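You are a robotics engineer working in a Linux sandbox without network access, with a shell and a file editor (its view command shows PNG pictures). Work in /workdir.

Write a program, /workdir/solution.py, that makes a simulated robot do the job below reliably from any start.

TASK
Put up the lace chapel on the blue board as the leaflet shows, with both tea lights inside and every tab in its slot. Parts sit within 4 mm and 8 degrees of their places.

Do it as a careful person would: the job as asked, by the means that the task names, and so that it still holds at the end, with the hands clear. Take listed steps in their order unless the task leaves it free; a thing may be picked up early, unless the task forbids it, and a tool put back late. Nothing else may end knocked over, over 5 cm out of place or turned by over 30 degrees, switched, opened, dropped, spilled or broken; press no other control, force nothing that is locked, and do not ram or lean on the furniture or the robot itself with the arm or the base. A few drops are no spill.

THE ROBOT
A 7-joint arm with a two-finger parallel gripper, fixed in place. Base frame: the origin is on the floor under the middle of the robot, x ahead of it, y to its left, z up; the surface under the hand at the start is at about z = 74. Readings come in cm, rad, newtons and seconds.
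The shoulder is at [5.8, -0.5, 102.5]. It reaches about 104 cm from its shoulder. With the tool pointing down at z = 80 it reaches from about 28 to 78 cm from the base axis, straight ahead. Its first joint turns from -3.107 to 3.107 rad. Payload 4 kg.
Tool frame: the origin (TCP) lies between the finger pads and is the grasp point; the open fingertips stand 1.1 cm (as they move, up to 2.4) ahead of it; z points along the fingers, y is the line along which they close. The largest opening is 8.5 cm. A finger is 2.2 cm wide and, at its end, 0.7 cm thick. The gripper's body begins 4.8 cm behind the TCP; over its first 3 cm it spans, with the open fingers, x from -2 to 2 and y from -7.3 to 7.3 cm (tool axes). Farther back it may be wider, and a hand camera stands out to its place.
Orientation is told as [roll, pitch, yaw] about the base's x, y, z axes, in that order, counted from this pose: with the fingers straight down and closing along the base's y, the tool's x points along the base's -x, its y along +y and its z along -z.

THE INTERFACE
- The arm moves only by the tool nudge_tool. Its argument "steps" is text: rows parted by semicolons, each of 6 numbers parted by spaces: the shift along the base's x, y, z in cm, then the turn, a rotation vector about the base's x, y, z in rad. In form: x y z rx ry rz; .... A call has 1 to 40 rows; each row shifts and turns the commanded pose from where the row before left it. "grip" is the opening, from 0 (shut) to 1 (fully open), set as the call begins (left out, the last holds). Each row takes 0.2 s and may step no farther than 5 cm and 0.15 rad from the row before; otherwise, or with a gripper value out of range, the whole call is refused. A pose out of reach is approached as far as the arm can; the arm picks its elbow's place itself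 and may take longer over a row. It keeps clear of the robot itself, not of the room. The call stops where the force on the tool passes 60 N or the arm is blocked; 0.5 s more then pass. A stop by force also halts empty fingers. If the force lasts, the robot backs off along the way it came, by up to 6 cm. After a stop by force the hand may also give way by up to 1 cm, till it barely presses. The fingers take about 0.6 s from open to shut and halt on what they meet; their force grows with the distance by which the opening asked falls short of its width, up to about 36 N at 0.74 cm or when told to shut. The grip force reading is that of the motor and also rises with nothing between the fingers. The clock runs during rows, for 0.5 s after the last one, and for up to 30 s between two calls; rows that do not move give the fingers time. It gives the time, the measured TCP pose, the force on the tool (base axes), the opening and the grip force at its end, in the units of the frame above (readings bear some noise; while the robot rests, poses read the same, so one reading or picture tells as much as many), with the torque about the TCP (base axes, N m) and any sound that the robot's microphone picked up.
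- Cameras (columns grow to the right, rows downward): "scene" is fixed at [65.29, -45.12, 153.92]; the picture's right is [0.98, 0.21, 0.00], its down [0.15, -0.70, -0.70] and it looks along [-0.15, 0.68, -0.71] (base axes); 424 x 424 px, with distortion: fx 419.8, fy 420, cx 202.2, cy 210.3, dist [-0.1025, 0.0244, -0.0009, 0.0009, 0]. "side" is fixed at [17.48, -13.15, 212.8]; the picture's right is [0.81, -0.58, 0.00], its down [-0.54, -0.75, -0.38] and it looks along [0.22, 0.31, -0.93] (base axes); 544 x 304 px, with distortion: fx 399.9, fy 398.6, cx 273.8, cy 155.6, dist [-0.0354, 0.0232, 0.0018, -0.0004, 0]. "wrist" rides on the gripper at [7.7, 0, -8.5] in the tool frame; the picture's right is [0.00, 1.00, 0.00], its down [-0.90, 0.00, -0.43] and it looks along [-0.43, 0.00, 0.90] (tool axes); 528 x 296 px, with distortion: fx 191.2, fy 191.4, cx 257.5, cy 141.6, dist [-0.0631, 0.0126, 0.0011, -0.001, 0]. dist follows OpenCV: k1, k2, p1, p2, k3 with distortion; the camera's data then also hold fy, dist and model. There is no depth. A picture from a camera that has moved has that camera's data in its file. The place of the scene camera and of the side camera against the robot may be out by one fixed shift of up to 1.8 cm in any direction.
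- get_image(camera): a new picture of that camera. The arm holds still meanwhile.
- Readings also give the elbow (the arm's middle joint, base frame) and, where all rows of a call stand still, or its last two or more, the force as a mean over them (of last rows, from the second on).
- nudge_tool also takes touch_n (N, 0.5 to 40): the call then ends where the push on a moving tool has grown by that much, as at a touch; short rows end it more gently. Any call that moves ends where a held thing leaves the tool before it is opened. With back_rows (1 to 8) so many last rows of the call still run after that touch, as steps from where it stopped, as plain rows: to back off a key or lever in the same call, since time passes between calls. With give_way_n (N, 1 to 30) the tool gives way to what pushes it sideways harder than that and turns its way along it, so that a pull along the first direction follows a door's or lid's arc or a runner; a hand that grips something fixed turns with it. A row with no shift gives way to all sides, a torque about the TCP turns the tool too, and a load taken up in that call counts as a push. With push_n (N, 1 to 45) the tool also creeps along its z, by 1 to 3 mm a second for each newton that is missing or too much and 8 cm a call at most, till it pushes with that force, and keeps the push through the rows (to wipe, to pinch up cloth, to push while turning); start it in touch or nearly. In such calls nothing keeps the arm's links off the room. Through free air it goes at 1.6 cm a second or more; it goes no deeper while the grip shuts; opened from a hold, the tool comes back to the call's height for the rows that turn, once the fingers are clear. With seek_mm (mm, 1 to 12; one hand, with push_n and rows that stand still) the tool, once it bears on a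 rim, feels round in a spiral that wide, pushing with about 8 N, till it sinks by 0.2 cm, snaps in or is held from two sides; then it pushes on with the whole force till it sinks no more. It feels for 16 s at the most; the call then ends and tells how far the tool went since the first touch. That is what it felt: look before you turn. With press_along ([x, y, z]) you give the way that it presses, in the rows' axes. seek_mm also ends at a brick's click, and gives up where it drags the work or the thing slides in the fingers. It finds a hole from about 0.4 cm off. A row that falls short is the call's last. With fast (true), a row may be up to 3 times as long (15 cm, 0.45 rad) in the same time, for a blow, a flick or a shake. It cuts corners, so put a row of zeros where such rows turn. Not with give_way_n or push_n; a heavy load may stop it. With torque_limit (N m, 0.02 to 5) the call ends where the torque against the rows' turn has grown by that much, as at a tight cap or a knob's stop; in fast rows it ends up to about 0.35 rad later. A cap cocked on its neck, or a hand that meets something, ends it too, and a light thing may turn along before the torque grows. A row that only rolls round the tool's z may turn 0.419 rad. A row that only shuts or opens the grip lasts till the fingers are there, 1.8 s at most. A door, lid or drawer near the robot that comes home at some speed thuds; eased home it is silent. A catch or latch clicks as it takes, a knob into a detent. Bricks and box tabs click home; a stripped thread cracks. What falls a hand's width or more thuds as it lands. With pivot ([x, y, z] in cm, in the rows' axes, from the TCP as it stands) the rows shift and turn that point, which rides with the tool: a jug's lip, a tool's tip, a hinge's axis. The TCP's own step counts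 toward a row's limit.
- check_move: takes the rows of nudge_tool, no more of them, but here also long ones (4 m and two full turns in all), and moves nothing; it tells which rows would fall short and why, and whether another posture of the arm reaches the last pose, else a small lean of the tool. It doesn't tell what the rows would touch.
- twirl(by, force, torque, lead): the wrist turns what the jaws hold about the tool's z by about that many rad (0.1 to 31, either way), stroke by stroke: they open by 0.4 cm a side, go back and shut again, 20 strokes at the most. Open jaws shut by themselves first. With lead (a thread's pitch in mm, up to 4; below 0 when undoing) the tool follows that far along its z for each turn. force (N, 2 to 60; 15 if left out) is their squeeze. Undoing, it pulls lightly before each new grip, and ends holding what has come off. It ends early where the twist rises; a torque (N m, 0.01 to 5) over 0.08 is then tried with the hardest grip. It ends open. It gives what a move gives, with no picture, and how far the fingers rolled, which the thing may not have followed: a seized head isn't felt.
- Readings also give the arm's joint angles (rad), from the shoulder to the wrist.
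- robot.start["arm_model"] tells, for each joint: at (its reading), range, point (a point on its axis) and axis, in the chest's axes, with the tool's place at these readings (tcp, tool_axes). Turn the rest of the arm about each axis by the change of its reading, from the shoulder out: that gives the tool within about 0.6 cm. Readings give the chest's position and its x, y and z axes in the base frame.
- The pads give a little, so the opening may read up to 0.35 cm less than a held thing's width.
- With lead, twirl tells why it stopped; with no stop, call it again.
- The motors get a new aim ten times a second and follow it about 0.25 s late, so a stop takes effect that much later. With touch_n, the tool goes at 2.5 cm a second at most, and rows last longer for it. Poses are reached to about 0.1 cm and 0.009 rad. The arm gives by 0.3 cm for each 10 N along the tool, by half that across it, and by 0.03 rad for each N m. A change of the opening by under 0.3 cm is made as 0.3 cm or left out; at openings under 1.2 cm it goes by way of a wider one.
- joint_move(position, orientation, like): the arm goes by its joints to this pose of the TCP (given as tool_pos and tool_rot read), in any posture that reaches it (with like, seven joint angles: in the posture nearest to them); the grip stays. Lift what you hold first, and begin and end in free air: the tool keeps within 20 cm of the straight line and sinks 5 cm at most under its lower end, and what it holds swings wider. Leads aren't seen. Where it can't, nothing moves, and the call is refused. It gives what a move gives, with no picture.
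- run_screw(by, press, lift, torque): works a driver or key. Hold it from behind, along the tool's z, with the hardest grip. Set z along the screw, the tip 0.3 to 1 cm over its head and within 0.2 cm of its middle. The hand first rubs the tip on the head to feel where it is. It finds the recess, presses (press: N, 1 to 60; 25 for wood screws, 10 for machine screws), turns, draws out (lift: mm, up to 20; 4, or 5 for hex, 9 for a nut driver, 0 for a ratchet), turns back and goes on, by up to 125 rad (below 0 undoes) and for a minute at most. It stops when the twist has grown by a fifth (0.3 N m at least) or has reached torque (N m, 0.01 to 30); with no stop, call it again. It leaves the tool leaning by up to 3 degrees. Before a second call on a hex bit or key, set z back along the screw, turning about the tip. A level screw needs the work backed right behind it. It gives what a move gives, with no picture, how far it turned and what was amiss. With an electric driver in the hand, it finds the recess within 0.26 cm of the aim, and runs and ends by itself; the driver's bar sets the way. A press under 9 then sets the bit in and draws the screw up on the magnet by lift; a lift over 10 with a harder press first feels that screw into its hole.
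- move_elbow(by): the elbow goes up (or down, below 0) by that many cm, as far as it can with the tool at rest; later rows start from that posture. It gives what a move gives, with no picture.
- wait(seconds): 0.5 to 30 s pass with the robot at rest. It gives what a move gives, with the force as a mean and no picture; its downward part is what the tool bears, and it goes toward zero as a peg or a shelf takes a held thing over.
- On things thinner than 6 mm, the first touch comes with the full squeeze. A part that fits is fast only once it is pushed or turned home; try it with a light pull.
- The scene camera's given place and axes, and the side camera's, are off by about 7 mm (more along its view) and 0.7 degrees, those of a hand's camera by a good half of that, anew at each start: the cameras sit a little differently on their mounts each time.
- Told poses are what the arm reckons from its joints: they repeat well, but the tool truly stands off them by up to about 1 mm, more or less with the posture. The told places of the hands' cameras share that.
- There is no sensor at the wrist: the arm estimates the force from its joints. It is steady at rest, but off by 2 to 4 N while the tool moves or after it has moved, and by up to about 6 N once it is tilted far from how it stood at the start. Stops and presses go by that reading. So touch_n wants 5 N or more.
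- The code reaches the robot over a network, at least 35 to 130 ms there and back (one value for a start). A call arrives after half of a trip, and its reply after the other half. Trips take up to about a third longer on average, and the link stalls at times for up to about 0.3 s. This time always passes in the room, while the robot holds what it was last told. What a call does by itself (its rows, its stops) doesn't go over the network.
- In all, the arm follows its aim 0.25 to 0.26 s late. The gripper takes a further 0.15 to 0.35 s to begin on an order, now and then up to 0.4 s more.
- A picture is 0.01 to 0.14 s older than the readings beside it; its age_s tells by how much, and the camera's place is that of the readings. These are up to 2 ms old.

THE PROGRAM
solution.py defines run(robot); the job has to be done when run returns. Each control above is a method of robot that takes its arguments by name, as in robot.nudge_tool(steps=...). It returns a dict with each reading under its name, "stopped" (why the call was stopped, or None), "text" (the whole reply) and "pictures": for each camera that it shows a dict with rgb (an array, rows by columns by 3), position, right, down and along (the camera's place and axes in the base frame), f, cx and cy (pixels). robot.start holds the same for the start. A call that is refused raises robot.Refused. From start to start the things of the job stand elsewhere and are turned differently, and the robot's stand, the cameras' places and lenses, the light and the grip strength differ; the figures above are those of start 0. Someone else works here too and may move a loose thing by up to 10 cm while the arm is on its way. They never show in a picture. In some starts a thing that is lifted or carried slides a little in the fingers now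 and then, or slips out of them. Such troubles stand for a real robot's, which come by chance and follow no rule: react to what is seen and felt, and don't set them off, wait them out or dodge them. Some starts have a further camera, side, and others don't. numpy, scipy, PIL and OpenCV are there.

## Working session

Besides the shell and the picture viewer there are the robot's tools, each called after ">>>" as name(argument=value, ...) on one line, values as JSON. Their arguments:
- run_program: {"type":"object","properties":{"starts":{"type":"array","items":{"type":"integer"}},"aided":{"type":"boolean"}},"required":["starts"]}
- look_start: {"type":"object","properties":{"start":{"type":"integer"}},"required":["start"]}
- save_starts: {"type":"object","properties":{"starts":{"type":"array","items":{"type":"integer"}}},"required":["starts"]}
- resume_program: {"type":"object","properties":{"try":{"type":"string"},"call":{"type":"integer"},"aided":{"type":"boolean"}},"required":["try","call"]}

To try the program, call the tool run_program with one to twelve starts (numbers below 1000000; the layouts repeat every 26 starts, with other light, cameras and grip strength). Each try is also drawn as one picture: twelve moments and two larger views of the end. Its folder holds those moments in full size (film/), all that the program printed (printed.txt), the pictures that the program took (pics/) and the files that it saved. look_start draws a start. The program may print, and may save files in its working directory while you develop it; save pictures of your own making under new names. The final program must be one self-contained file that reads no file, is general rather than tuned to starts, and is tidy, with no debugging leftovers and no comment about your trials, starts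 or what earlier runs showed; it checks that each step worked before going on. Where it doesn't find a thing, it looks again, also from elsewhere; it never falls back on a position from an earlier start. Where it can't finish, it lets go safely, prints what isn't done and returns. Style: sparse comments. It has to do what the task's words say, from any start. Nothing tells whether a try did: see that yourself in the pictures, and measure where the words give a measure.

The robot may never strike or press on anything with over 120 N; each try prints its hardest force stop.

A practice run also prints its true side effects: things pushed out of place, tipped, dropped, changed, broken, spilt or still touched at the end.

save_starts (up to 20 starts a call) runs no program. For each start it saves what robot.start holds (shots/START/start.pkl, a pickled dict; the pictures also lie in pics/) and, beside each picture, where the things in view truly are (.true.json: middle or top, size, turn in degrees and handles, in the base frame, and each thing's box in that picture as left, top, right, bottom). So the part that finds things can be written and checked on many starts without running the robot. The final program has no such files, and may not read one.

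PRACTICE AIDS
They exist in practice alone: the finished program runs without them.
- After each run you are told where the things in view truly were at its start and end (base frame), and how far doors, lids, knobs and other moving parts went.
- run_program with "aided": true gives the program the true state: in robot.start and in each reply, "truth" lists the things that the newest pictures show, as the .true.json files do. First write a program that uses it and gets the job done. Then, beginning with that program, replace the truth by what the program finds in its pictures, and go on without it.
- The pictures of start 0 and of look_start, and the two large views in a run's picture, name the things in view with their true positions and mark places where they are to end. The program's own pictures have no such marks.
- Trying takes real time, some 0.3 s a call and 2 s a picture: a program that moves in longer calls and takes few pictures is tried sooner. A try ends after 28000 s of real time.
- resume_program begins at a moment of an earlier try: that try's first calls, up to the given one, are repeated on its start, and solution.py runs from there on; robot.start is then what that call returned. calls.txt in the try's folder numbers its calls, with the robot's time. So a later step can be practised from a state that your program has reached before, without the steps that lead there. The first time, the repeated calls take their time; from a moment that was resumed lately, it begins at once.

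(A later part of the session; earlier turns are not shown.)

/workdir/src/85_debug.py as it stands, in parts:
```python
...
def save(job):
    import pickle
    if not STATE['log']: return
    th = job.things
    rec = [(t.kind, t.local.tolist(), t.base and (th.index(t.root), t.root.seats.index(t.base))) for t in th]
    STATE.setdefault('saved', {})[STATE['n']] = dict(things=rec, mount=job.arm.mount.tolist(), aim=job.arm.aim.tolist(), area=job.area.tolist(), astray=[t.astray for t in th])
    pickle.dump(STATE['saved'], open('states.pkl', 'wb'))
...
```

View /workdir/v/b.png

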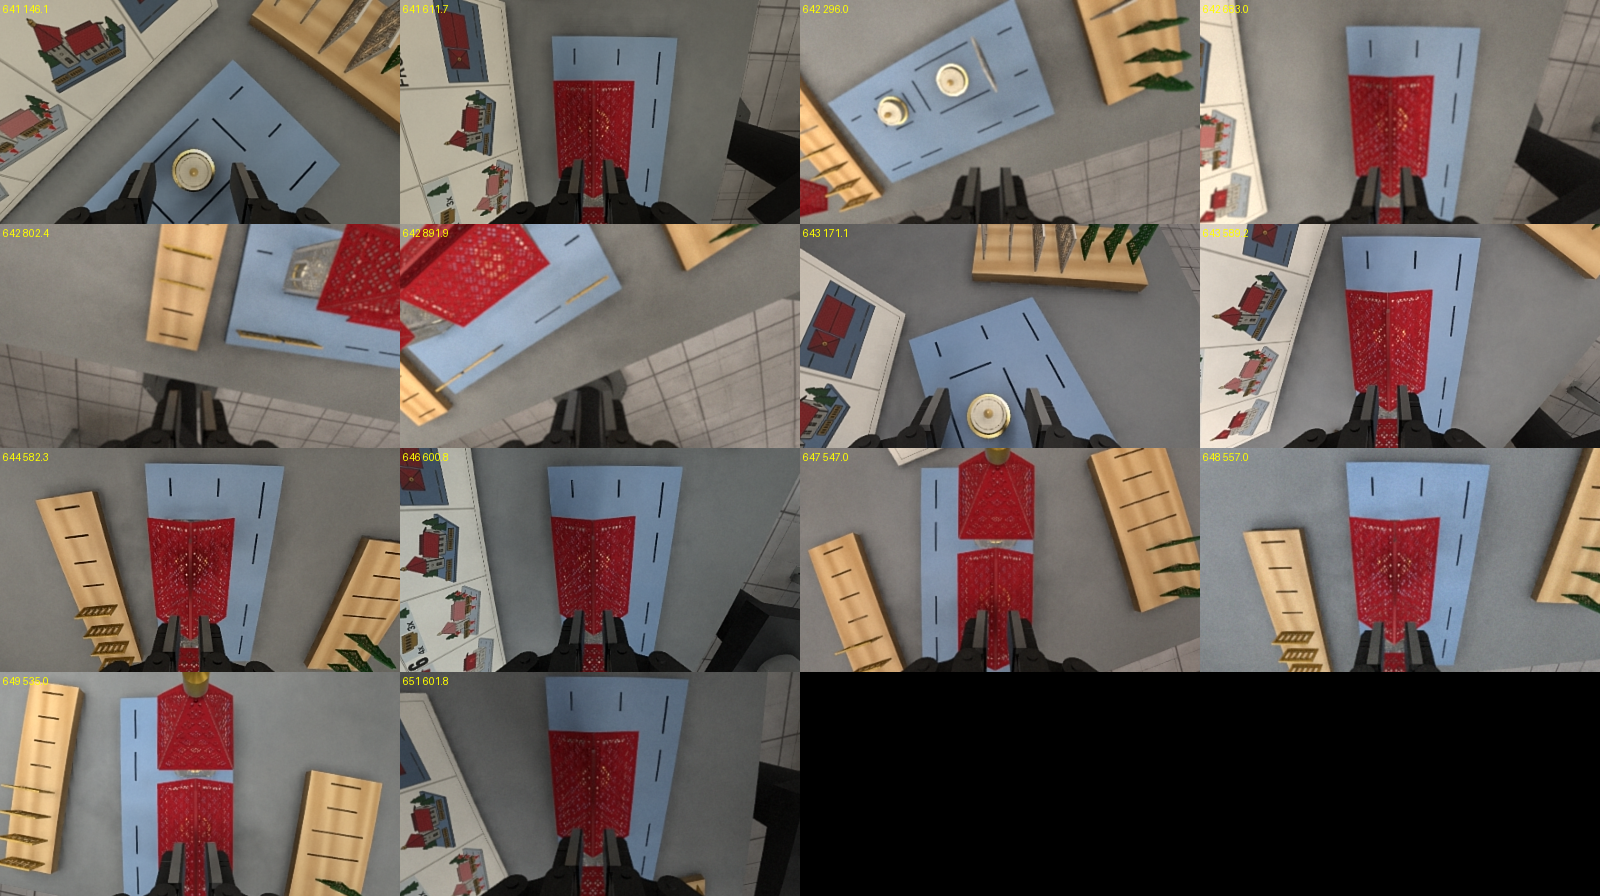

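```bash
cd /workdir && cmp solution.py keep/final_070.py && echo same && wc solution.py && ls runs | tail -15
```

```text
same
  1971  13289 101689 solution.py
069_start599
069_start630
069_start632
070_start640
070_start641
070_start642
070_start643
070_start644
070_start645
070_start646
070_start647
070_start648
070_start649
070_start650
070_start651
```

>>> run_program(starts=[652,653,654,655,656,657,658,659,660,661,662,663])

```text
start 652: the program ran to its end; ended at 1013 s after 662 calls; force stops 0; side effects: none; picture: runs/071_start652/film.png
truly, at the start (base frame, cm): blue slotted board middle [61.3, 10.5, 75.1], turned -123.0 degrees; lace fence middle [30.3, 21.8, 76.8], turned -45.0 degrees; lace fence middle [33.0, 24.5, 76.8], turned -45.0 degrees; lace fence middle [35.7, 27.2, 76.8], turned -45.0 degrees; lace fence middle [38.4, 29.9, 76.8], turned -45.0 degrees; tall lace wall middle [41.2, 32.7, 81.1], turned -45.0 degrees; tall lace wall middle [43.9, 35.4, 81.1], turned -45.0 degrees; tall lace wall middle [46.5, 38.1, 81.1], turned -45.0 degrees; tall lace wall middle [49.2, 40.7, 81.1], turned -45.0 degrees; lace fir middle [65.6, -16.3, 79.2], turned -50.0 degrees; lace fir middle [68.5, -13.8, 79.2], turned -50.0 degrees; lace fir middle [71.4, -11.4, 79.2], turned -50.0 degrees; long lace wall middle [74.3, -8.9, 77.9], turned -50.0 degrees; long lace wall middle [77.2, -6.5, 77.9], turned -50.0 degrees; lace gable middle [80.1, -4.0, 79.9], turned -50.0 degrees; lace gable middle [83.0, -1.6, 79.9], turned -50.0 degrees
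truly, at the end (base frame, cm): blue slotted board middle [61.3, 10.5, 75.1], turned -123.0 degrees; lace fence middle [62.6, 24.0, 76.8], turned 57.0 degrees; lace fence middle [59.2, 18.6, 76.8], turned -123.0 degrees; lace fence middle [53.1, 9.1, 76.8], turned 57.0 degrees; lace fence middle [49.6, 3.8, 76.8], turned 57.0 degrees; tall lace wall middle [65.9, 12.5, 81.1], turned -33.0 degrees; tall lace wall middle [65.0, 16.2, 81.1], turned 57.0 degrees; tall lace wall middle [69.6, 13.3, 81.1], turned 57.0 degrees; tall lace wall middle [68.8, 17.0, 81.1], turned -32.0 degrees; lace fir middle [53.7, -0.5, 79.2], turned 57.0 degrees; lace fir middle [72.3, 19.3, 79.2], turned 57.0 degrees; lace fir middle [58.7, -3.8, 79.2], turned 57.0 degrees; long lace wall middle [58.5, 7.6, 77.9], turned 57.0 degrees; long lace wall middle [64.6, 3.7, 77.9], turned 57.0 degrees; lace gable middle [58.6, 1.1, 79.9], turned -33.0 degrees; lace gable middle [64.6, 10.3, 79.9], turned -33.0 degrees
The chapel is up.

start 653: the program ran to its end; ended at 890 s after 617 calls; force stops 0; side effects: none; picture: runs/071_start653/film.png
truly, at the start (base frame, cm): blue slotted board middle [49.2, 28.7, 75.1], turned -65.0 degrees; lace fence middle [24.2, 39.3, 76.8], turned -45.0 degrees; lace fence middle [26.9, 42.0, 76.8], turned -45.0 degrees; lace fence middle [29.6, 44.7, 76.8], turned -45.0 degrees; lace fence middle [32.3, 47.4, 76.8], turned -45.0 degrees; tall lace wall middle [35.1, 50.1, 81.1], turned -45.0 degrees; tall lace wall middle [37.8, 52.8, 81.1], turned -45.0 degrees; tall lace wall middle [40.5, 55.5, 81.1], turned -45.0 degrees; tall lace wall middle [43.2, 58.2, 81.1], turned -45.0 degrees; lace fir middle [61.8, 4.4, 79.2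], turned -48.0 degrees; lace fir middle [64.6, 7.0, 79.2], turned -48.0 degrees; lace fir middle [67.4, 9.5, 79.2], turned -48.0 degrees; long lace wall middle [70.2, 12.1, 77.9], turned -48.0 degrees; long lace wall middle [73.0, 14.7, 77.9], turned -48.0 degrees; lace gable middle [75.9, 17.2, 79.9], turned -48.0 degrees; lace gable middle [78.7, 19.8, 79.9], turned -48.0 degrees
truly, at the end (base frame, cm): blue slotted board middle [49.2, 28.7, 75.1], turned -65.0 degrees; lace fence middle [38.6, 37.0, 76.8], turned -65.0 degrees; lace fence middle [41.2, 31.1, 76.8], turned 115.0 degrees; lace fence middle [45.9, 21.0, 76.8], turned -65.0 degrees; lace fence middle [48.5, 15.1, 76.8], turned 115.0 degrees; tall lace wall middle [50.0, 33.5, 81.1], turned -155.0 degrees; tall lace wall middle [46.5, 34.9, 81.1], turned -65.0 degrees; tall lace wall middle [47.8, 38.5, 81.1], turned -156.0 degrees; tall lace wall middle [51.4, 37.2, 81.1], turned -66.0 degrees; lace fir middle [47.7, 42.7, 79.2], turned 114.0 degrees; lace fir middle [54.3, 16.3, 79.2], turned -65.0 degrees; lace fir middle [59.7, 18.8, 79.2], turned -65.0 degrees; long lace wall middle [50.1, 24.7, 77.9], turned 115.0 degrees; long lace wall middle [56.7, 27.7, 77.9], turned 114.0 degrees; lace gable middle [55.6, 21.2, 79.9], turned 25.0 degrees; lace gable middle [51.1, 31.3, 79.9], turned 24.0 degrees
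The chapel is up.

start 654: the program ran to its end; ended at 872 s after 633 calls; force stops 0; side effects: none; picture: runs/071_start654/film.png
truly, at the start (base frame, cm): blue slotted board middle [49.7, -22.7, 75.1], turned 177.0 degrees; lace fence middle [32.1, -6.0, 76.8], turned -83.0 degrees; lace fence middle [35.9, -5.5, 76.8], turned -83.0 degrees; lace fence middle [39.7, -5.0, 76.8], turned -83.0 degrees; lace fence middle [43.4, -4.5, 76.8], turned -83.0 degrees; tall lace wall middle [47.3, -4.0, 81.1], turned -83.0 degrees; tall lace wall middle [51.1, -3.6, 81.1], turned -83.0 degrees; tall lace wall middle [54.9, -3.1, 81.1], turned -83.0 degrees; tall lace wall middle [58.6, -2.6, 81.1], turned -83.0 degrees; lace fir middle [35.6, -58.9, 79.2], turned -70.0 degrees; lace fir middle [39.1, -57.6, 79.2], turned -70.0 degrees; lace fir middle [42.7, -56.3, 79.2], turned -70.0 degrees; long lace wall middle [46.3, -55.0, 77.9], turned -70.0 degrees; long lace wall middle [49.8, -53.7, 77.9], turned -70.0 degrees; lace gable middle [53.4, -52.4, 79.9], turned -70.0 degrees; lace gable middle [57.0, -51.1, 79.9], turned -70.0 degrees
truly, at the end (base frame, cm): blue slotted board middle [49.7, -22.7, 75.1], turned 177.0 degrees; lace fence middle [55.7, -16.8, 76.8], turned -3.0 degrees; lace fence middle [44.5, -16.2, 76.8], turned -3.0 degrees; lace fence middle [62.0, -17.2, 76.8], turned -3.0 degrees; lace fence middle [38.0, -15.8, 76.8], turned -3.0 degrees; tall lace wall middle [53.6, -25.7, 81.1], turned -93.0 degrees; tall lace wall middle [56.1, -28.6, 81.1], turned -3.0 degrees; tall lace wall middle [59.0, -26.1, 81.1], turned -94.0 degrees; tall lace wall middle [56.4, -23.3, 81.1], turned -3.0 degrees; lace fir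 middle [62.8, -28.0, 79.2], turned 177.0 degrees; lace fir middle [36.4, -21.4, 79.2], turned -3.0 degrees; lace fir middle [35.9, -27.4, 79.2], turned -3.0 degrees; long lace wall middle [45.4, -28.9, 77.9], turned -3.0 degrees; long lace wall middle [45.9, -21.7, 77.9], turned -3.0 degrees; lace gable middle [40.1, -24.9, 79.9], turned -93.0 degrees; lace gable middle [51.2, -25.6, 79.9], turned -93.0 degrees
The chapel is up.

start 655: the program ran to its end; ended at 968 s after 654 calls; force stops 0; side effects: none; picture: runs/071_start655/film.png
truly, at the start (base frame, cm): blue slotted board middle [47.4, 28.0, 75.1], turned -40.0 degrees; lace fence middle [18.6, 31.8, 76.8], turned -47.0 degrees; lace fence middle [21.4, 34.4, 76.8], turned -47.0 degrees; lace fence middle [24.2, 37.0, 76.8], turned -47.0 degrees; lace fence middle [26.9, 39.6, 76.8], turned -47.0 degrees; tall lace wall middle [29.8, 42.3, 81.1], turned -47.0 degrees; tall lace wall middle [32.6, 44.9, 81.1], turned -47.0 degrees; tall lace wall middle [35.3, 47.5, 81.1], turned -47.0 degrees; tall lace wall middle [38.1, 50.1, 81.1], turned -47.0 degrees; lace fir middle [60.0, -4.7, 79.2], turned -33.0 degrees; lace fir middle [62.1, -1.5, 79.2], turned -33.0 degrees; lace fir middle [64.2, 1.7, 79.2], turned -33.0 degrees; long lace wall middle [66.2, 4.8, 77.9], turned -33.0 degrees; long lace wall middle [68.3, 8.0, 77.9], turned -33.0 degrees; lace gable middle [70.4, 11.2, 79.9], turned -33.0 degrees; lace gable middle [72.5, 14.4, 79.9], turned -33.0 degrees
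truly, at the end (base frame, cm): blue slotted board middle [47.3, 28.0, 75.1], turned -40.0 degrees; lace fence middle [34.2, 31.0, 76.8], turned -40.0 degrees; lace fence middle [47.6, 19.6, 76.8], turned 140.0 degrees; lace fence middle [52.5, 15.5, 76.8], turned 140.0 degrees; lace fence middle [39.1, 26.8, 76.8], turned 140.0 degrees; tall lace wall middle [45.9, 32.8, 81.1], turned -130.0 degrees; tall lace wall middle [42.1, 32.4, 81.1], turned 140.0 degrees; tall lace wall middle [41.9, 36.2, 81.1], turned -130.0 degrees; tall lace wall middle [45.7, 36.6, 81.1], turned 140.0 degrees; lace fir middle [61.1, 23.5, 79.2], turned -40.0 degrees; lace fir middle [57.2, 18.9, 79.2], turned -40.0 degrees; lace fir middle [40.0, 40.1, 79.2], turned 140.0 degrees; long lace wall middle [49.8, 24.8, 77.9], turned -40.0 degrees; long lace wall middle [54.4, 30.4, 77.9], turned -40.0 degrees; lace gable middle [56.3, 24.0, 79.9], turned 50.0 degrees; lace gable middle [47.9, 31.2, 79.9], turned 50.0 degrees
The chapel is up.

start 656: the program ran to its end; ended at 975 s after 716 calls; force stops 0; side effects: none; picture: runs/071_start656/film.png
truly, at the start (base frame, cm): blue slotted board middle [45.5, 25.8, 75.1], turned 134.0 degrees; lace fence middle [22.3, 36.8, 76.8], turned -45.0 degrees; lace fence middle [25.0, 39.5, 76.8], turned -45.0 degrees; lace fence middle [27.7, 42.2, 76.8], turned -45.0 degrees; lace fence middle [30.4, 44.9, 76.8], turned -45.0 degrees; tall lace wall middle [33.1, 47.7, 81.1], turned -45.0 degrees; tall lace wall middle [35.8, 50.3, 81.1], turned -45.0 degrees; tall lace wall middle [38.5, 53.0, 81.1], turned -45.0 degrees; tall lace wall middle [41.2, 55.7, 81.1], turned -45.0 degrees; lace fir middle [61.7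, 4.4, 79.2], turned -38.0 degrees; lace fir middle [64.0, 7.4, 79.2], turned -38.0 degrees; lace fir middle [66.4, 10.4, 79.2], turned -38.0 degrees; long lace wall middle [68.7, 13.4, 77.9], turned -38.0 degrees; long lace wall middle [71.0, 16.4, 77.9], turned -38.0 degrees; lace gable middle [73.4, 19.4, 79.9], turned -38.0 degrees; lace gable middle [75.7, 22.4, 79.9], turned -38.0 degrees
truly, at the end (base frame, cm): blue slotted board middle [45.5, 25.9, 75.1], turned 134.0 degrees; lace fence middle [58.3, 21.6, 76.8], turned 134.0 degrees; lace fence middle [53.9, 26.1, 76.8], turned -46.0 degrees; lace fence middle [46.1, 34.3, 76.8], turned 134.0 degrees; lace fence middle [41.7, 38.9, 76.8], turned -47.0 degrees; tall lace wall middle [46.3, 21.0, 81.1], turned -136.0 degrees; tall lace wall middle [50.1, 21.0, 81.1], turned 134.0 degrees; tall lace wall middle [50.1, 17.1, 81.1], turned -136.0 degrees; tall lace wall middle [46.2, 17.2, 81.1], turned 134.0 degrees; lace fir middle [32.2, 31.8, 79.2], turned 134.0 degrees; lace fir middle [51.6, 13.1, 79.2], turned -46.0 degrees; lace fir middle [36.5, 36.0, 79.2], turned 134.0 degrees; long lace wall middle [38.2, 24.3, 77.9], turned -46.0 degrees; long lace wall middle [43.3, 29.3, 77.9], turned -46.0 degrees; lace gable middle [37.0, 30.8, 79.9], turned 44.0 degrees; lace gable middle [44.6, 22.8, 79.9], turned 44.0 degrees
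The chapel is up.

start 657: the program ran to its end; ended at 952 s after 659 calls; force stops 0; side effects: none; picture: runs/071_start657/film.png
truly, at the start (base frame, cm): blue slotted board middle [45.7, 26.4, 75.1], turned -40.0 degrees; lace fence middle [18.8, 32.9, 76.8], turned -45.0 degrees; lace fence middle [21.4, 35.6, 76.8], turned -45.0 degrees; lace fence middle [24.1, 38.3, 76.8], turned -45.0 degrees; lace fence middle [26.8, 41.0, 76.8], turned -45.0 degrees; tall lace wall middle [29.5, 43.8, 81.1], turned -45.0 degrees; tall lace wall middle [32.2, 46.5, 81.1], turned -45.0 degrees; tall lace wall middle [34.9, 49.2, 81.1], turned -45.0 degrees; tall lace wall middle [37.5, 51.9, 81.1], turned -45.0 degrees; lace fir middle [58.0, 2.8, 79.2], turned -53.0 degrees; lace fir middle [61.1, 5.1, 79.2], turned -53.0 degrees; lace fir middle [64.1, 7.4, 79.2], turned -53.0 degrees; long lace wall middle [67.2, 9.6, 77.9], turned -53.0 degrees; long lace wall middle [70.2, 11.9, 77.9], turned -53.0 degrees; lace gable middle [73.3, 14.2, 79.9], turned -53.0 degrees; lace gable middle [76.3, 16.4, 79.9], turned -53.0 degrees
truly, at the end (base frame, cm): blue slotted board middle [45.7, 26.4, 75.1], turned -40.0 degrees; lace fence middle [32.6, 29.2, 76.8], turned -40.0 degrees; lace fence middle [37.5, 25.2, 76.8], turned 141.0 degrees; lace fence middle [46.1, 18.1, 76.8], turned 140.0 degrees; lace fence middle [51.0, 14.0, 76.8], turned 141.0 degrees; tall lace wall middle [44.3, 31.1, 81.1], turned -129.0 degrees; tall lace wall middle [40.5, 30.8, 81.1], turned 140.0 degrees; tall lace wall middle [40.1, 34.6, 81.1], turned -130.0 degrees; tall lace wall middle [44.0, 35.0, 81.1], turned 140.0 degrees; lace fir middle [38.2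, 38.4, 79.2], turned 140.0 degrees; lace fir middle [55.8, 17.4, 79.2], turned -39.0 degrees; lace fir middle [59.5, 22.1, 79.2], turned -39.0 degrees; long lace wall middle [48.2, 23.3, 77.9], turned -39.0 degrees; long lace wall middle [52.8, 28.8, 77.9], turned -40.0 degrees; lace gable middle [54.7, 22.5, 79.9], turned 51.0 degrees; lace gable middle [46.2, 29.5, 79.9], turned 50.0 degrees
The chapel is up.

start 658: the program ran to its end; ended at 1063 s after 739 calls; force stops 0; side effects: none; picture: runs/071_start658/film.png
truly, at the start (base frame, cm): blue slotted board middle [39.2, -24.0, 75.1], turned -105.0 degrees; lace fence middle [31.0, 0.3, 76.8], turned -87.0 degrees; lace fence middle [34.8, 0.5, 76.8], turned -87.0 degrees; lace fence middle [38.6, 0.7, 76.8], turned -87.0 degrees; lace fence middle [42.4, 0.9, 76.8], turned -87.0 degrees; tall lace wall middle [46.3, 1.1, 81.1], turned -87.0 degrees; tall lace wall middle [50.1, 1.3, 81.1], turned -87.0 degrees; tall lace wall middle [53.9, 1.5, 81.1], turned -87.0 degrees; tall lace wall middle [57.7, 1.7, 81.1], turned -87.0 degrees; lace fir middle [34.4, -50.4, 79.2], turned -87.0 degrees; lace fir middle [38.2, -50.3, 79.2], turned -87.0 degrees; lace fir middle [42.0, -50.1, 79.2], turned -87.0 degrees; long lace wall middle [45.8, -49.9, 77.9], turned -87.0 degrees; long lace wall middle [49.6, -49.7, 77.9], turned -87.0 degrees; lace gable middle [53.4, -49.5, 79.9], turned -87.0 degrees; lace gable middle [57.2, -49.3, 79.9], turned -87.0 degrees
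truly, at the end (base frame, cm): blue slotted board middle [39.1, -24.1, 75.1], turned -105.0 degrees; lace fence middle [34.6, -17.1, 76.8], turned 75.0 degrees; lace fence middle [36.4, -10.9, 76.8], turned 74.0 degrees; lace fence middle [30.0, -34.0, 76.8], turned -106.0 degrees; lace fence middle [31.7, -27.8, 76.8], turned -105.0 degrees; tall lace wall middle [42.9, -20.9, 81.1], turned -15.0 degrees; tall lace wall middle [41.0, -17.5, 81.1], turned -105.0 degrees; tall lace wall middle [44.3, -15.7, 81.1], turned -15.0 degrees; tall lace wall middle [46.2, -19.0, 81.1], turned -106.0 degrees; lace fir middle [35.1, -36.8, 79.2], turned -105.0 degrees; lace fir middle [47.1, -12.3, 79.2], turned 74.0 degrees; lace fir middle [40.9, -38.5, 79.2], turned -105.0 degrees; long lace wall middle [44.3, -29.5, 77.9], turned -105.0 degrees; long lace wall middle [37.3, -27.6, 77.9], turned -105.0 degrees; lace gable middle [39.3, -33.9, 79.9], turned -15.0 degrees; lace gable middle [42.2, -23.3, 79.9], turned -15.0 degrees
The chapel is up.

start 659: the program ran to its end; ended at 872 s after 649 calls; force stops 0; side effects: none; picture: runs/071_start659/film.png
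truly, at the start (base frame, cm): blue slotted board middle [43.4, -23.8, 75.1], turned 176.0 degrees; lace fence middle [38.0, -6.7, 76.8], turned -83.0 degrees; lace fence middle [41.8, -6.2, 76.8], turned -83.0 degrees; lace fence middle [45.6, -5.8, 76.8], turned -83.0 degrees; lace fence middle [49.3, -5.3, 76.8], turned -83.0 degrees; tall lace wall middle [53.2, -4.9, 81.1], turned -83.0 degrees; tall lace wall middle [57.0, -4.4, 81.1], turned -83.0 degrees; tall lace wall middle [60.8, -4.0, 81.1], turned -83.0 degrees; tall lace wall middle [64.6, -3.5, 81.1], turned -83.0 degrees; lace fir middle [33.8, -51.5, 79.2], turned -102.0 degrees; lace fir middle [37.5, -52.2, 79.2], turned -102.0 degrees; lace fir middle [41.2, -53.0, 79.2], turned -102.0 degrees; long lace wall middle [45.0, -53.8, 77.9], turned -102.0 degrees; long lace wall middle [48.7, -54.6, 77.9], turned -102.0 degrees; lace gable middle [52.4, -55.3, 79.9], turned -102.0 degrees; lace gable middle [56.1, -56.1, 79.9], turned -102.0 degrees
truly, at the end (base frame, cm): blue slotted board middle [43.3, -23.8, 75.1], turned 176.0 degrees; lace fence middle [49.3, -18.0, 76.8], turned 177.0 degrees; lace fence middle [38.0, -17.3, 76.8], turned -3.0 degrees; lace fence middle [31.6, -16.9, 76.8], turned -4.0 degrees; lace fence middle [55.6, -18.4, 76.8], turned -4.0 degrees; tall lace wall middle [47.2, -26.9, 81.1], turned -93.0 degrees; tall lace wall middle [50.0, -24.3, 81.1], turned -3.0 degrees; tall lace wall middle [52.5, -27.2, 81.1], turned -94.0 degrees; tall lace wall middle [49.7, -29.7, 81.1], turned -3.0 degrees; lace fir middle [29.5, -28.5, 79.2], turned -3.0 degrees; lace fir middle [56.3, -29.2, 79.2], turned -4.0 degrees; lace fir middle [30.0, -22.5, 79.2], turned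 -3.0 degrees; long lace wall middle [39.0, -30.0, 77.9], turned -4.0 degrees; long lace wall middle [39.4, -22.8, 77.9], turned -3.0 degrees; lace gable middle [44.7, -26.7, 79.9], turned -94.0 degrees; lace gable middle [33.7, -26.0, 79.9], turned 87.0 degrees
The chapel is up.

start 660: the program ran to its end; ended at 912 s after 662 calls; force stops 0; side effects: none; picture: runs/071_start660/film.png
truly, at the start (base frame, cm): blue slotted board middle [46.4, -27.4, 75.1], turned -156.0 degrees; lace fence middle [30.1, -7.2, 76.8], turned -88.0 degrees; lace fence middle [33.9, -7.1, 76.8], turned -88.0 degrees; lace fence middle [37.7, -6.9, 76.8], turned -88.0 degrees; lace fence middle [41.5, -6.8, 76.8], turned -88.0 degrees; tall lace wall middle [45.5, -6.6, 81.1], turned -88.0 degrees; tall lace wall middle [49.3, -6.4, 81.1], turned -88.0 degrees; tall lace wall middle [53.1, -6.3, 81.1], turned -88.0 degrees; tall lace wall middle [56.9, -6.1, 81.1], turned -88.0 degrees; lace fir middle [39.1, -58.4, 79.2], turned -86.0 degrees; lace fir middle [42.9, -58.2, 79.2], turned -86.0 degrees; lace fir middle [46.7, -57.9, 79.2], turned -86.0 degrees; long lace wall middle [50.5, -57.6, 77.9], turned -86.0 degrees; long lace wall middle [54.3, -57.4, 77.9], turned -86.0 degrees; lace gable middle [58.1, -57.1, 79.9], turned -86.0 degrees; lace gable middle [61.9, -56.8, 79.9], turned -86.0 degrees
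truly, at the end (base frame, cm): blue slotted board middle [46.4, -27.4, 75.1], turned -157.0 degrees; lace fence middle [49.1, -19.4, 76.8], turned -156.0 degrees; lace fence middle [54.9, -16.9, 76.8], turned 23.0 degrees; lace fence middle [38.8, -23.9, 76.8], turned 23.0 degrees; lace fence middle [32.9, -26.5, 76.8], turned 23.0 degrees; tall lace wall middle [51.3, -28.3, 81.1], turned -66.0 degrees; tall lace wall middle [52.7, -24.8, 81.1], turned 23.0 degrees; tall lace wall middle [56.2, -26.1, 81.1], turned -67.0 degrees; tall lace wall middle [54.8, -29.7, 81.1], turned 24.0 degrees; lace fir middle [33.9, -32.2, 79.2], turned 23.0 degrees; lace fir middle [36.3, -37.8, 79.2], turned 23.0 degrees; lace fir middle [60.5, -26.1, 79.2], turned -157.0 degrees; long lace wall middle [42.5, -28.2, 77.9], turned -157.0 degrees; long lace wall middle [45.4, -34.8, 77.9], turned 23.0 degrees; lace gable middle [49.0, -29.3, 79.9], turned -67.0 degrees; lace gable middle [38.9, -33.7, 79.9], turned 113.0 degrees
The chapel is up.

start 661: the program ran to its end; ended at 1068 s after 735 calls; force stops 0; side effects: none; picture: runs/071_start661/film.png
truly, at the start (base frame, cm): blue slotted board middle [63.2, 21.0, 75.1], turned 52.0 degrees; lace fence middle [37.4, 27.6, 76.8], turned -53.0 degrees; lace fence middle [40.4, 29.9, 76.8], turned -53.0 degrees; lace fence middle [43.5, 32.1, 76.8], turned -53.0 degrees; lace fence middle [46.5, 34.4, 76.8], turned -53.0 degrees; tall lace wall middle [49.7, 36.8, 81.1], turned -53.0 degrees; tall lace wall middle [52.7, 39.0, 81.1], turned -53.0 degrees; tall lace wall middle [55.8, 41.3, 81.1], turned -53.0 degrees; tall lace wall middle [58.8, 43.6, 81.1], turned -53.0 degrees; lace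 fir middle [66.1, -3.1, 79.2], turned -47.0 degrees; lace fir middle [68.9, -0.5, 79.2], turned -47.0 degrees; lace fir middle [71.7, 2.1, 79.2], turned -47.0 degrees; long lace wall middle [74.5, 4.7, 77.9], turned -47.0 degrees; long lace wall middle [77.3, 7.3, 77.9], turned -47.0 degrees; lace gable middle [80.1, 9.8, 79.9], turned -47.0 degrees; lace gable middle [82.8, 12.4, 79.9], turned -47.0 degrees
truly, at the end (base frame, cm): blue slotted board middle [63.0, 21.0, 75.1], turned 52.0 degrees; lace fence middle [64.5, 12.8, 76.8], turned -128.0 degrees; lace fence middle [60.6, 7.7, 76.8], turned -128.0 degrees; lace fence middle [71.3, 21.6, 76.8], turned -128.0 degrees; lace fence middle [75.3, 26.8, 76.8], turned -128.0 degrees; tall lace wall middle [58.3, 19.5, 81.1], turned 143.0 degrees; tall lace wall middle [58.7, 15.7, 81.1], turned -128.0 degrees; tall lace wall middle [55.0, 15.2, 81.1], turned 142.0 degrees; tall lace wall middle [54.5, 19.0, 81.1], turned -127.0 degrees; lace fir middle [51.3, 13.1, 79.2], turned -128.0 degrees; lace fir middle [66.9, 35.0, 79.2], turned 52.0 degrees; lace fir middle [71.7, 31.3, 79.2], turned 52.0 degrees; long lace wall middle [60.4, 28.0, 77.9], turned 52.0 degrees; long lace wall middle [66.0, 23.6, 77.9], turned 52.0 degrees; lace gable middle [66.6, 30.2, 79.9], turned -38.0 degrees; lace gable middle [59.8, 21.5, 79.9], turned -38.0 degrees
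The chapel is up.

start 662: the program ran to its end; ended at 917 s after 652 calls; force stops 0; side effects: none; picture: runs/071_start662/film.png
truly, at the start (base frame, cm): blue slotted board middle [57.8, 20.2, 75.1], turned -47.0 degrees; lace fence middle [32.1, 27.1, 76.8], turned -47.0 degrees; lace fence middle [34.9, 29.7, 76.8], turned -47.0 degrees; lace fence middle [37.7, 32.3, 76.8], turned -47.0 degrees; lace fence middle [40.4, 34.9, 76.8], turned -47.0 degrees; tall lace wall middle [43.3, 37.6, 81.1], turned -47.0 degrees; tall lace wall middle [46.1, 40.2, 81.1], turned -47.0 degrees; tall lace wall middle [48.9, 42.8, 81.1], turned -47.0 degrees; tall lace wall middle [51.6, 45.4, 81.1], turned -47.0 degrees; lace fir middle [64.1, -11.3, 79.2], turned -50.0 degrees; lace fir middle [67.0, -8.9, 79.2], turned -50.0 degrees; lace fir middle [69.9, -6.5, 79.2], turned -50.0 degrees; long lace wall middle [72.8, -4.0, 77.9], turned -50.0 degrees; long lace wall middle [75.7, -1.6, 77.9], turned -50.0 degrees; lace gable middle [78.7, 0.8, 79.9], turned -50.0 degrees; lace gable middle [81.6, 3.3, 79.9], turned -50.0 degrees
truly, at the end (base frame, cm): blue slotted board middle [57.6, 20.2, 75.1], turned -47.0 degrees; lace fence middle [45.0, 24.8, 76.8], turned -48.0 degrees; lace fence middle [49.2, 20.1, 76.8], turned 133.0 degrees; lace fence middle [56.8, 11.9, 76.8], turned 132.0 degrees; lace fence middle [61.2, 7.2, 76.8], turned 133.0 degrees; tall lace wall middle [56.9, 25.1, 81.1], turned -137.0 degrees; tall lace wall middle [53.1, 25.3, 81.1], turned 133.0 degrees; tall lace wall middle [57.0, 28.9, 81.1], turned 133.0 degrees; tall lace wall middle [53.2, 29.1, 81.1], turned -137.0 degrees; lace fir middle [70.7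, 14.1, 79.2], turned -47.0 degrees; lace fir middle [51.8, 33.1, 79.2], turned 133.0 degrees; lace fir middle [66.3, 10.1, 79.2], turned -47.0 degrees; long lace wall middle [59.7, 16.8, 77.9], turned -47.0 degrees; long lace wall middle [64.9, 21.7, 77.9], turned -47.0 degrees; lace gable middle [66.0, 15.2, 79.9], turned 43.0 degrees; lace gable middle [58.6, 23.3, 79.9], turned 43.0 degrees
The chapel is up.

start 663: the program ran to its end; ended at 854 s after 612 calls; force stops 0; side effects: none; picture: runs/071_start663/film.png
truly, at the start (base frame, cm): blue slotted board middle [46.3, -10.4, 75.1], turned -172.0 degrees; lace fence middle [35.5, 9.2, 76.8], turned -91.0 degrees; lace fence middle [39.3, 9.1, 76.8], turned -91.0 degrees; lace fence middle [43.1, 9.0, 76.8], turned -91.0 degrees; lace fence middle [46.9, 9.0, 76.8], turned -91.0 degrees; tall lace wall middle [50.8, 8.9, 81.1], turned -91.0 degrees; tall lace wall middle [54.6, 8.8, 81.1], turned -91.0 degrees; tall lace wall middle [58.4, 8.7, 81.1], turned -91.0 degrees; tall lace wall middle [62.2, 8.6, 81.1], turned -91.0 degrees; lace fir middle [35.2, -29.8, 79.2], turned -92.0 degrees; lace fir middle [39.0, -30.0, 79.2], turned -92.0 degrees; lace fir middle [42.8, -30.1, 79.2], turned -92.0 degrees; long lace wall middle [46.6, -30.2, 77.9], turned -92.0 degrees; long lace wall middle [50.4, -30.4, 77.9], turned -92.0 degrees; lace gable middle [54.1, -30.5, 79.9], turned -92.0 degrees; lace gable middle [57.9, -30.6, 79.9], turned -92.0 degrees
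truly, at the end (base frame, cm): blue slotted board middle [46.3, -10.4, 75.1], turned -171.0 degrees; lace fence middle [57.2, -2.5, 76.8], turned -172.0 degrees; lace fence middle [33.5, -6.1, 76.8], turned -171.0 degrees; lace fence middle [39.8, -5.1, 76.8], turned -171.0 degrees; lace fence middle [50.9, -3.5, 76.8], turned -171.0 degrees; tall lace wall middle [50.7, -12.6, 81.1], turned 98.0 degrees; tall lace wall middle [56.1, -11.8, 81.1], turned 99.0 degrees; tall lace wall middle [53.8, -14.8, 81.1], turned -171.0 degrees; tall lace wall middle [53.0, -9.5, 81.1], turned -171.0 degrees; lace fir middle [33.8, -17.8, 79.2], turned 8.0 degrees; lace fir middle [32.9, -11.9, 79.2], turned 9.0 degrees; lace fir middle [60.2, -12.9, 79.2], turned 9.0 degrees; long lace wall middle [43.3, -17.3, 77.9], turned 9.0 degrees; long lace wall middle [42.3, -10.2, 77.9], turned 9.0 degrees; lace gable middle [37.4, -14.6, 79.9], turned -82.0 degrees; lace gable middle [48.3, -13.0, 79.9], turned -81.0 degrees
The chapel is up.
```

```bash
cd /workdir && rm -f v/a.png && timeout 560 python3 endq2.py '071_*' 2>&1 | tail -40
```

```text
652 board moved 0.0 | spire 0.4mm (z 0.1) 0.8deg (0.93) | roof 0.8mm (z 0.1) 0.2deg (0.94) | light 0.9mm | light 1.0mm
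653 board moved 0.1 | spire 0.5mm (z -0.3) 0.9deg (0.90) | roof 0.8mm (z 0.6) 0.1deg (0.96) | light 0.2mm | light 0.3mm
654 board moved 0.0 | spire 1.4mm (z 0.6) 0.9deg (0.82) | roof 0.8mm (z -0.0) 0.9deg (0.87) | light 0.9mm | light 1.0mm
655 board moved 0.1 | spire 1.3mm (z -0.4) 1.2deg (0.90) | roof 0.7mm (z -0.1) 0.4deg (0.90) | light 0.6mm | light 0.9mm
656 board moved 0.0 | spire 0.5mm (z 0.2) 1.2deg (0.84) | roof 0.7mm (z 0.3) 0.4deg (0.86) | light 0.3mm | light 0.2mm
657 board moved 0.0 | spire 0.9mm (z -0.3) 2.0deg (0.90) | roof 1.5mm (z 1.2) 0.4deg (0.84) | light 1.4mm | light 0.4mm
658 board moved 0.1 | spire 0.3mm (z -0.2) 0.4deg (0.90) | roof 0.8mm (z 0.3) 1.1deg (0.90) | light 0.7mm | light 0.7mm
659 board moved 0.1 | spire 2.2mm (z 1.2) 2.8deg (0.85) | roof 1.8mm (z 0.1) 0.8deg (0.79) | light 1.0mm | light 0.4mm
660 board moved 0.0 | spire 0.6mm (z 0.1) 0.6deg (0.95) | roof 0.9mm (z 0.0) 0.2deg (0.98) | light 0.7mm | light 0.4mm
661 board moved 0.1 | spire 1.7mm (z -0.6) 2.2deg (0.89) | roof 0.6mm (z -0.2) 1.8deg (0.95) | light 0.4mm | light 2.2mm
662 board moved 0.2 | spire 1.1mm (z 0.3) 1.2deg (0.92) | roof 1.1mm (z -0.0) 1.0deg (0.86) | light 0.2mm | light 1.7mm
663 board moved 0.0 | spire 0.9mm (z -0.4) 0.8deg (0.90) | roof 2.0mm (z 0.9) 0.7deg (0.86) | light 1.3mm | light 1.0mm
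```

View /workdir/v/a.png

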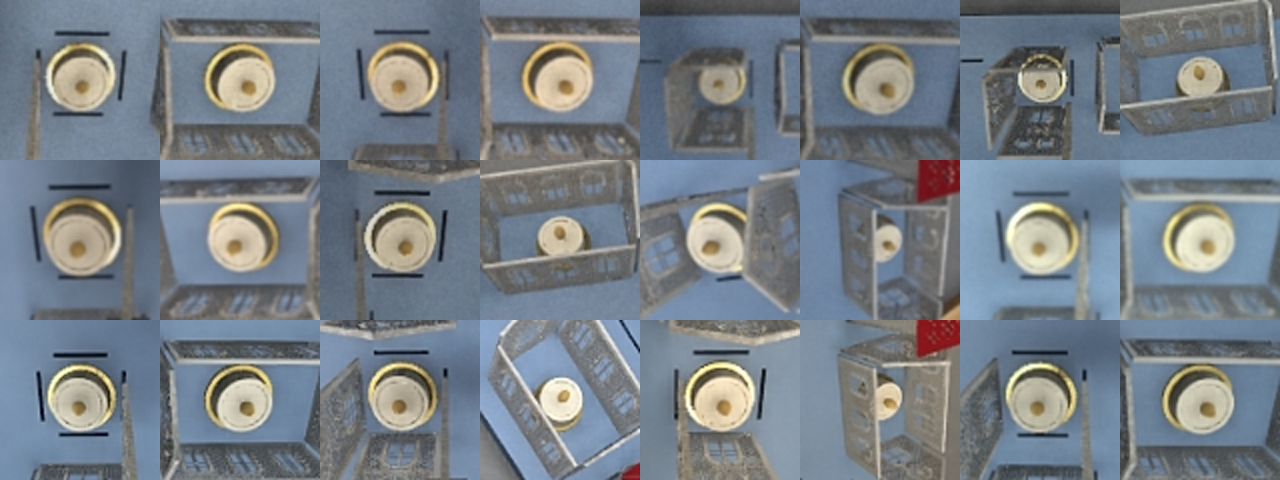

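>>> run_program(starts=[664,665])

```text
start 664: the simulator could not run this start; take another

start 665: the program ran to its end; ended at 968 s after 720 calls; force stops 0; side effects: none; picture: runs/072_start665/film.png
truly, at the start (base frame, cm): blue slotted board middle [48.5, -22.6, 75.1], turned -14.0 degrees; lace fence middle [34.4, 1.0, 76.8], turned -94.0 degrees; lace fence middle [38.2, 0.7, 76.8], turned -94.0 degrees; lace fence middle [42.0, 0.4, 76.8], turned -94.0 degrees; lace fence middle [45.8, 0.1, 76.8], turned -94.0 degrees; tall lace wall middle [49.7, -0.2, 81.1], turned -94.0 degrees; tall lace wall middle [53.5, -0.4, 81.1], turned -94.0 degrees; tall lace wall middle [57.3, -0.7, 81.1], turned -94.0 degrees; tall lace wall middle [61.1, -1.0, 81.1], turned -94.0 degrees; lace fir middle [33.3, -42.4, 79.2], turned -94.0 degrees; lace fir middle [37.1, -42.7, 79.2], turned -94.0 degrees; lace fir middle [40.9, -42.9, 79.2], turned -94.0 degrees; long lace wall middle [44.6, -43.2, 77.9], turned -94.0 degrees; long lace wall middle [48.4, -43.4, 77.9], turned -94.0 degrees; lace gable middle [52.2, -43.7, 79.9], turned -94.0 degrees; lace gable middle [56.0, -43.9, 79.9], turned -94.0 degrees
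truly, at the end (base frame, cm): blue slotted board middle [48.4, -22.8, 75.1], turned -14.0 degrees; lace fence middle [41.4, -27.4, 76.8], turned -14.0 degrees; lace fence middle [52.4, -30.1, 76.8], turned 166.0 degrees; lace fence middle [58.6, -31.7, 76.8], turned 166.0 degrees; lace fence middle [35.3, -25.9, 76.8], turned 166.0 degrees; tall lace wall middle [45.1, -19.1, 81.1], turned 76.0 degrees; tall lace wall middle [39.8, -17.8, 81.1], turned 76.0 degrees; tall lace wall middle [41.9, -21.1, 81.1], turned 166.0 degrees; tall lace wall middle [43.1, -15.9, 81.1], turned 166.0 degrees; lace fir middle [62.7, -20.6, 79.2], turned -14.0 degrees; lace fir middle [61.2, -26.5, 79.2], turned -14.0 degrees; lace fir middle [36.4, -15.2, 79.2], turned 166.0 degrees; long lace wall middle [51.9, -24.5, 77.9], turned -14.0 degrees; long lace wall middle [53.7, -17.5, 77.9], turned -14.0 degrees; lace gable middle [58.1, -22.3, 79.9], turned -104.0 degrees; lace gable middle [47.5, -19.7, 79.9], turned -104.0 degrees
The chapel is up.
```

```bash
cd /workdir && rm -f v/a.png && timeout 400 python3 endq2.py '072_*' 2>&1 | tail; head -30 runs/071_start658/calls.txt | cut -c1-260; cat fm2.py
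```

```text
664 board moved 0.0 | spire 0.0mm (z 0.0) 0.0deg (0.02) | roof 0.0mm (z 0.0) 0.0deg (0.01) | light 0.9mm | light 0.6mm
665 board moved 0.2 | spire 1.2mm (z 0.5) 1.2deg (0.90) | roof 1.8mm (z 0.9) 0.3deg (0.90) | light 1.8mm | light 1.9mm
1 2.6 s nudge_tool
2 10.0 s joint_move
3 10.1 s get_image
4 13.1 s joint_move
5 13.2 s get_image
6 17.0 s joint_move
7 17.1 s get_image
8 19.4 s joint_move
9 19.5 s get_image
10 22.4 s joint_move
11 22.4 s get_image
12 24.9 s joint_move
13 24.9 s get_image
14 33.2 s nudge_tool
15 33.3 s get_image
16 37.9 s nudge_tool
17 39.9 s move_elbow
18 40.0 s get_image
19 42.6 s nudge_tool
20 42.7 s get_image
21 44.4 s nudge_tool
22 44.5 s get_image
23 46.2 s nudge_tool
24 46.2 s get_image
25 47.9 s nudge_tool
26 49.0 s move_elbow
27 49.1 s get_image
28 50.7 s nudge_tool
29 50.8 s get_image
30 53.4 s nudge_tool
import sys, glob, re, numpy as np
from PIL import Image, ImageDraw
tiles=[]
for r in sorted(glob.glob(sys.argv[1])):
    L=[l.split() for l in open(r+'/calls.txt')]
    L=[l for l in L if l[3]!='move_elbow']
    s=''.join({'nudge_tool':'n','get_image':'I','joint_move':'J'}[l[3]] for l in L)
    ps = sorted(glob.glob(r+'/pics/*_wrist.png'), key=lambda p:int(p.split('/')[-1].split('_')[0]))
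    ps = ps[-s.count('I'):]
    M=[m for m in list(re.finditer(r'(nI){8,}',s)) if float(L[m.start()][1])>90]
    print(r[-3:],[(L[m.start()][1],len(m.group())//2) for m in M])
    for m in M:
        k=s[:m.start()].count('I')
        a=Image.open(ps[k]).convert('RGB').crop((64,0,464,224))
        ImageDraw.Draw(a).text((3,3), r[-3:]+' '+L[m.start()][1], fill='yellow')
        tiles.append(a)
im=Image.new('RGB',(1600,224*((len(tiles)+3)//4)))
for i,a in enumerate(tiles): im.paste(a,(400*(i%4),224*(i//4)))
im.save('v/a.png')
```

```bash
cd /workdir && ls -la runs/072_start664 | head -20; ls runs/072_start664/pics | wc -l; cat runs/072_start664/printed.txt 2>/dev/null | tail; tail -15 runs/072_start664/calls.txt 2>/dev/null; ls -lt runs/072_start664/pics | head -8
```

```text
total 228
drwxr-xr-x   4 agent agent   4096 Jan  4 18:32 .
drwxr-xr-x 330 agent agent  12288 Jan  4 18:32 ..
drwxr-xr-x   2 agent agent  81920 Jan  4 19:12 .link
drwxr-xr-x   2 agent agent  24576 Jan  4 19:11 pics
-rw-r--r--   1 agent agent      0 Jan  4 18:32 printed.txt
-rw-r--r--   1 agent agent 101689 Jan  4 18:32 solution.py
602
total 77520
-rw-r--r-- 1 agent agent    274 Jan  1  1970 000_scene.json
-rw-r--r-- 1 agent agent 291576 Jan  1  1970 000_scene.png
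-rw-r--r-- 1 agent agent    277 Jan  1  1970 000_side.json
-rw-r--r-- 1 agent agent 213274 Jan  1  1970 000_side.png
-rw-r--r-- 1 agent agent    271 Jan  1  1970 000_wrist.json
-rw-r--r-- 1 agent agent 262803 Jan  1  1970 000_wrist.png
-rw-r--r-- 1 agent agent    276 Jan  1  1970 004_wrist.json
```

```bash
cd /workdir && rm -f v/a.png && ls runs/072_start664/pics/*.png | wc -l; ls runs/072_start665/pics/*.png | wc -l; ls runs/072_start664/pics/*.png | tail -30 | xargs -n1 basename | tr '\n' ' '; python3 - <<'E'
import glob
from PIL import Image, ImageDraw
ps=sorted(glob.glob('runs/072_start664/pics/*_wrist.png'),key=lambda p:int(p.split('/')[-1].split('_')[0]))
sel=ps[-20:]
im=Image.new('RGB',(1600,224*5))
for i,p in enumerate(sel):
    a=Image.open(p).convert('RGB').resize((400,224)); ImageDraw.Draw(a).text((3,3),p.split('/')[-1],fill='yellow'); im.paste(a,(400*(i%4),224*(i//4)))
im.save('v/a.png')
E
```

```text
301
144
653_wrist.png 655_wrist.png 657_wrist.png 662_wrist.png 664_wrist.png 666_wrist.png 675_wrist.png 724_wrist.png 774_wrist.png 808_wrist.png 810_wrist.png 813_wrist.png 815_wrist.png 817_wrist.png 819_wrist.png 821_wrist.png 823_wrist.png 825_wrist.png 827_wrist.png 832_wrist.png 834_wrist.png 837_wrist.png 846_wrist.png 894_wrist.png 944_wrist.png 972_wrist.png 974_wrist.png 979_wrist.png 981_wrist.png 983_wrist.png 
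```

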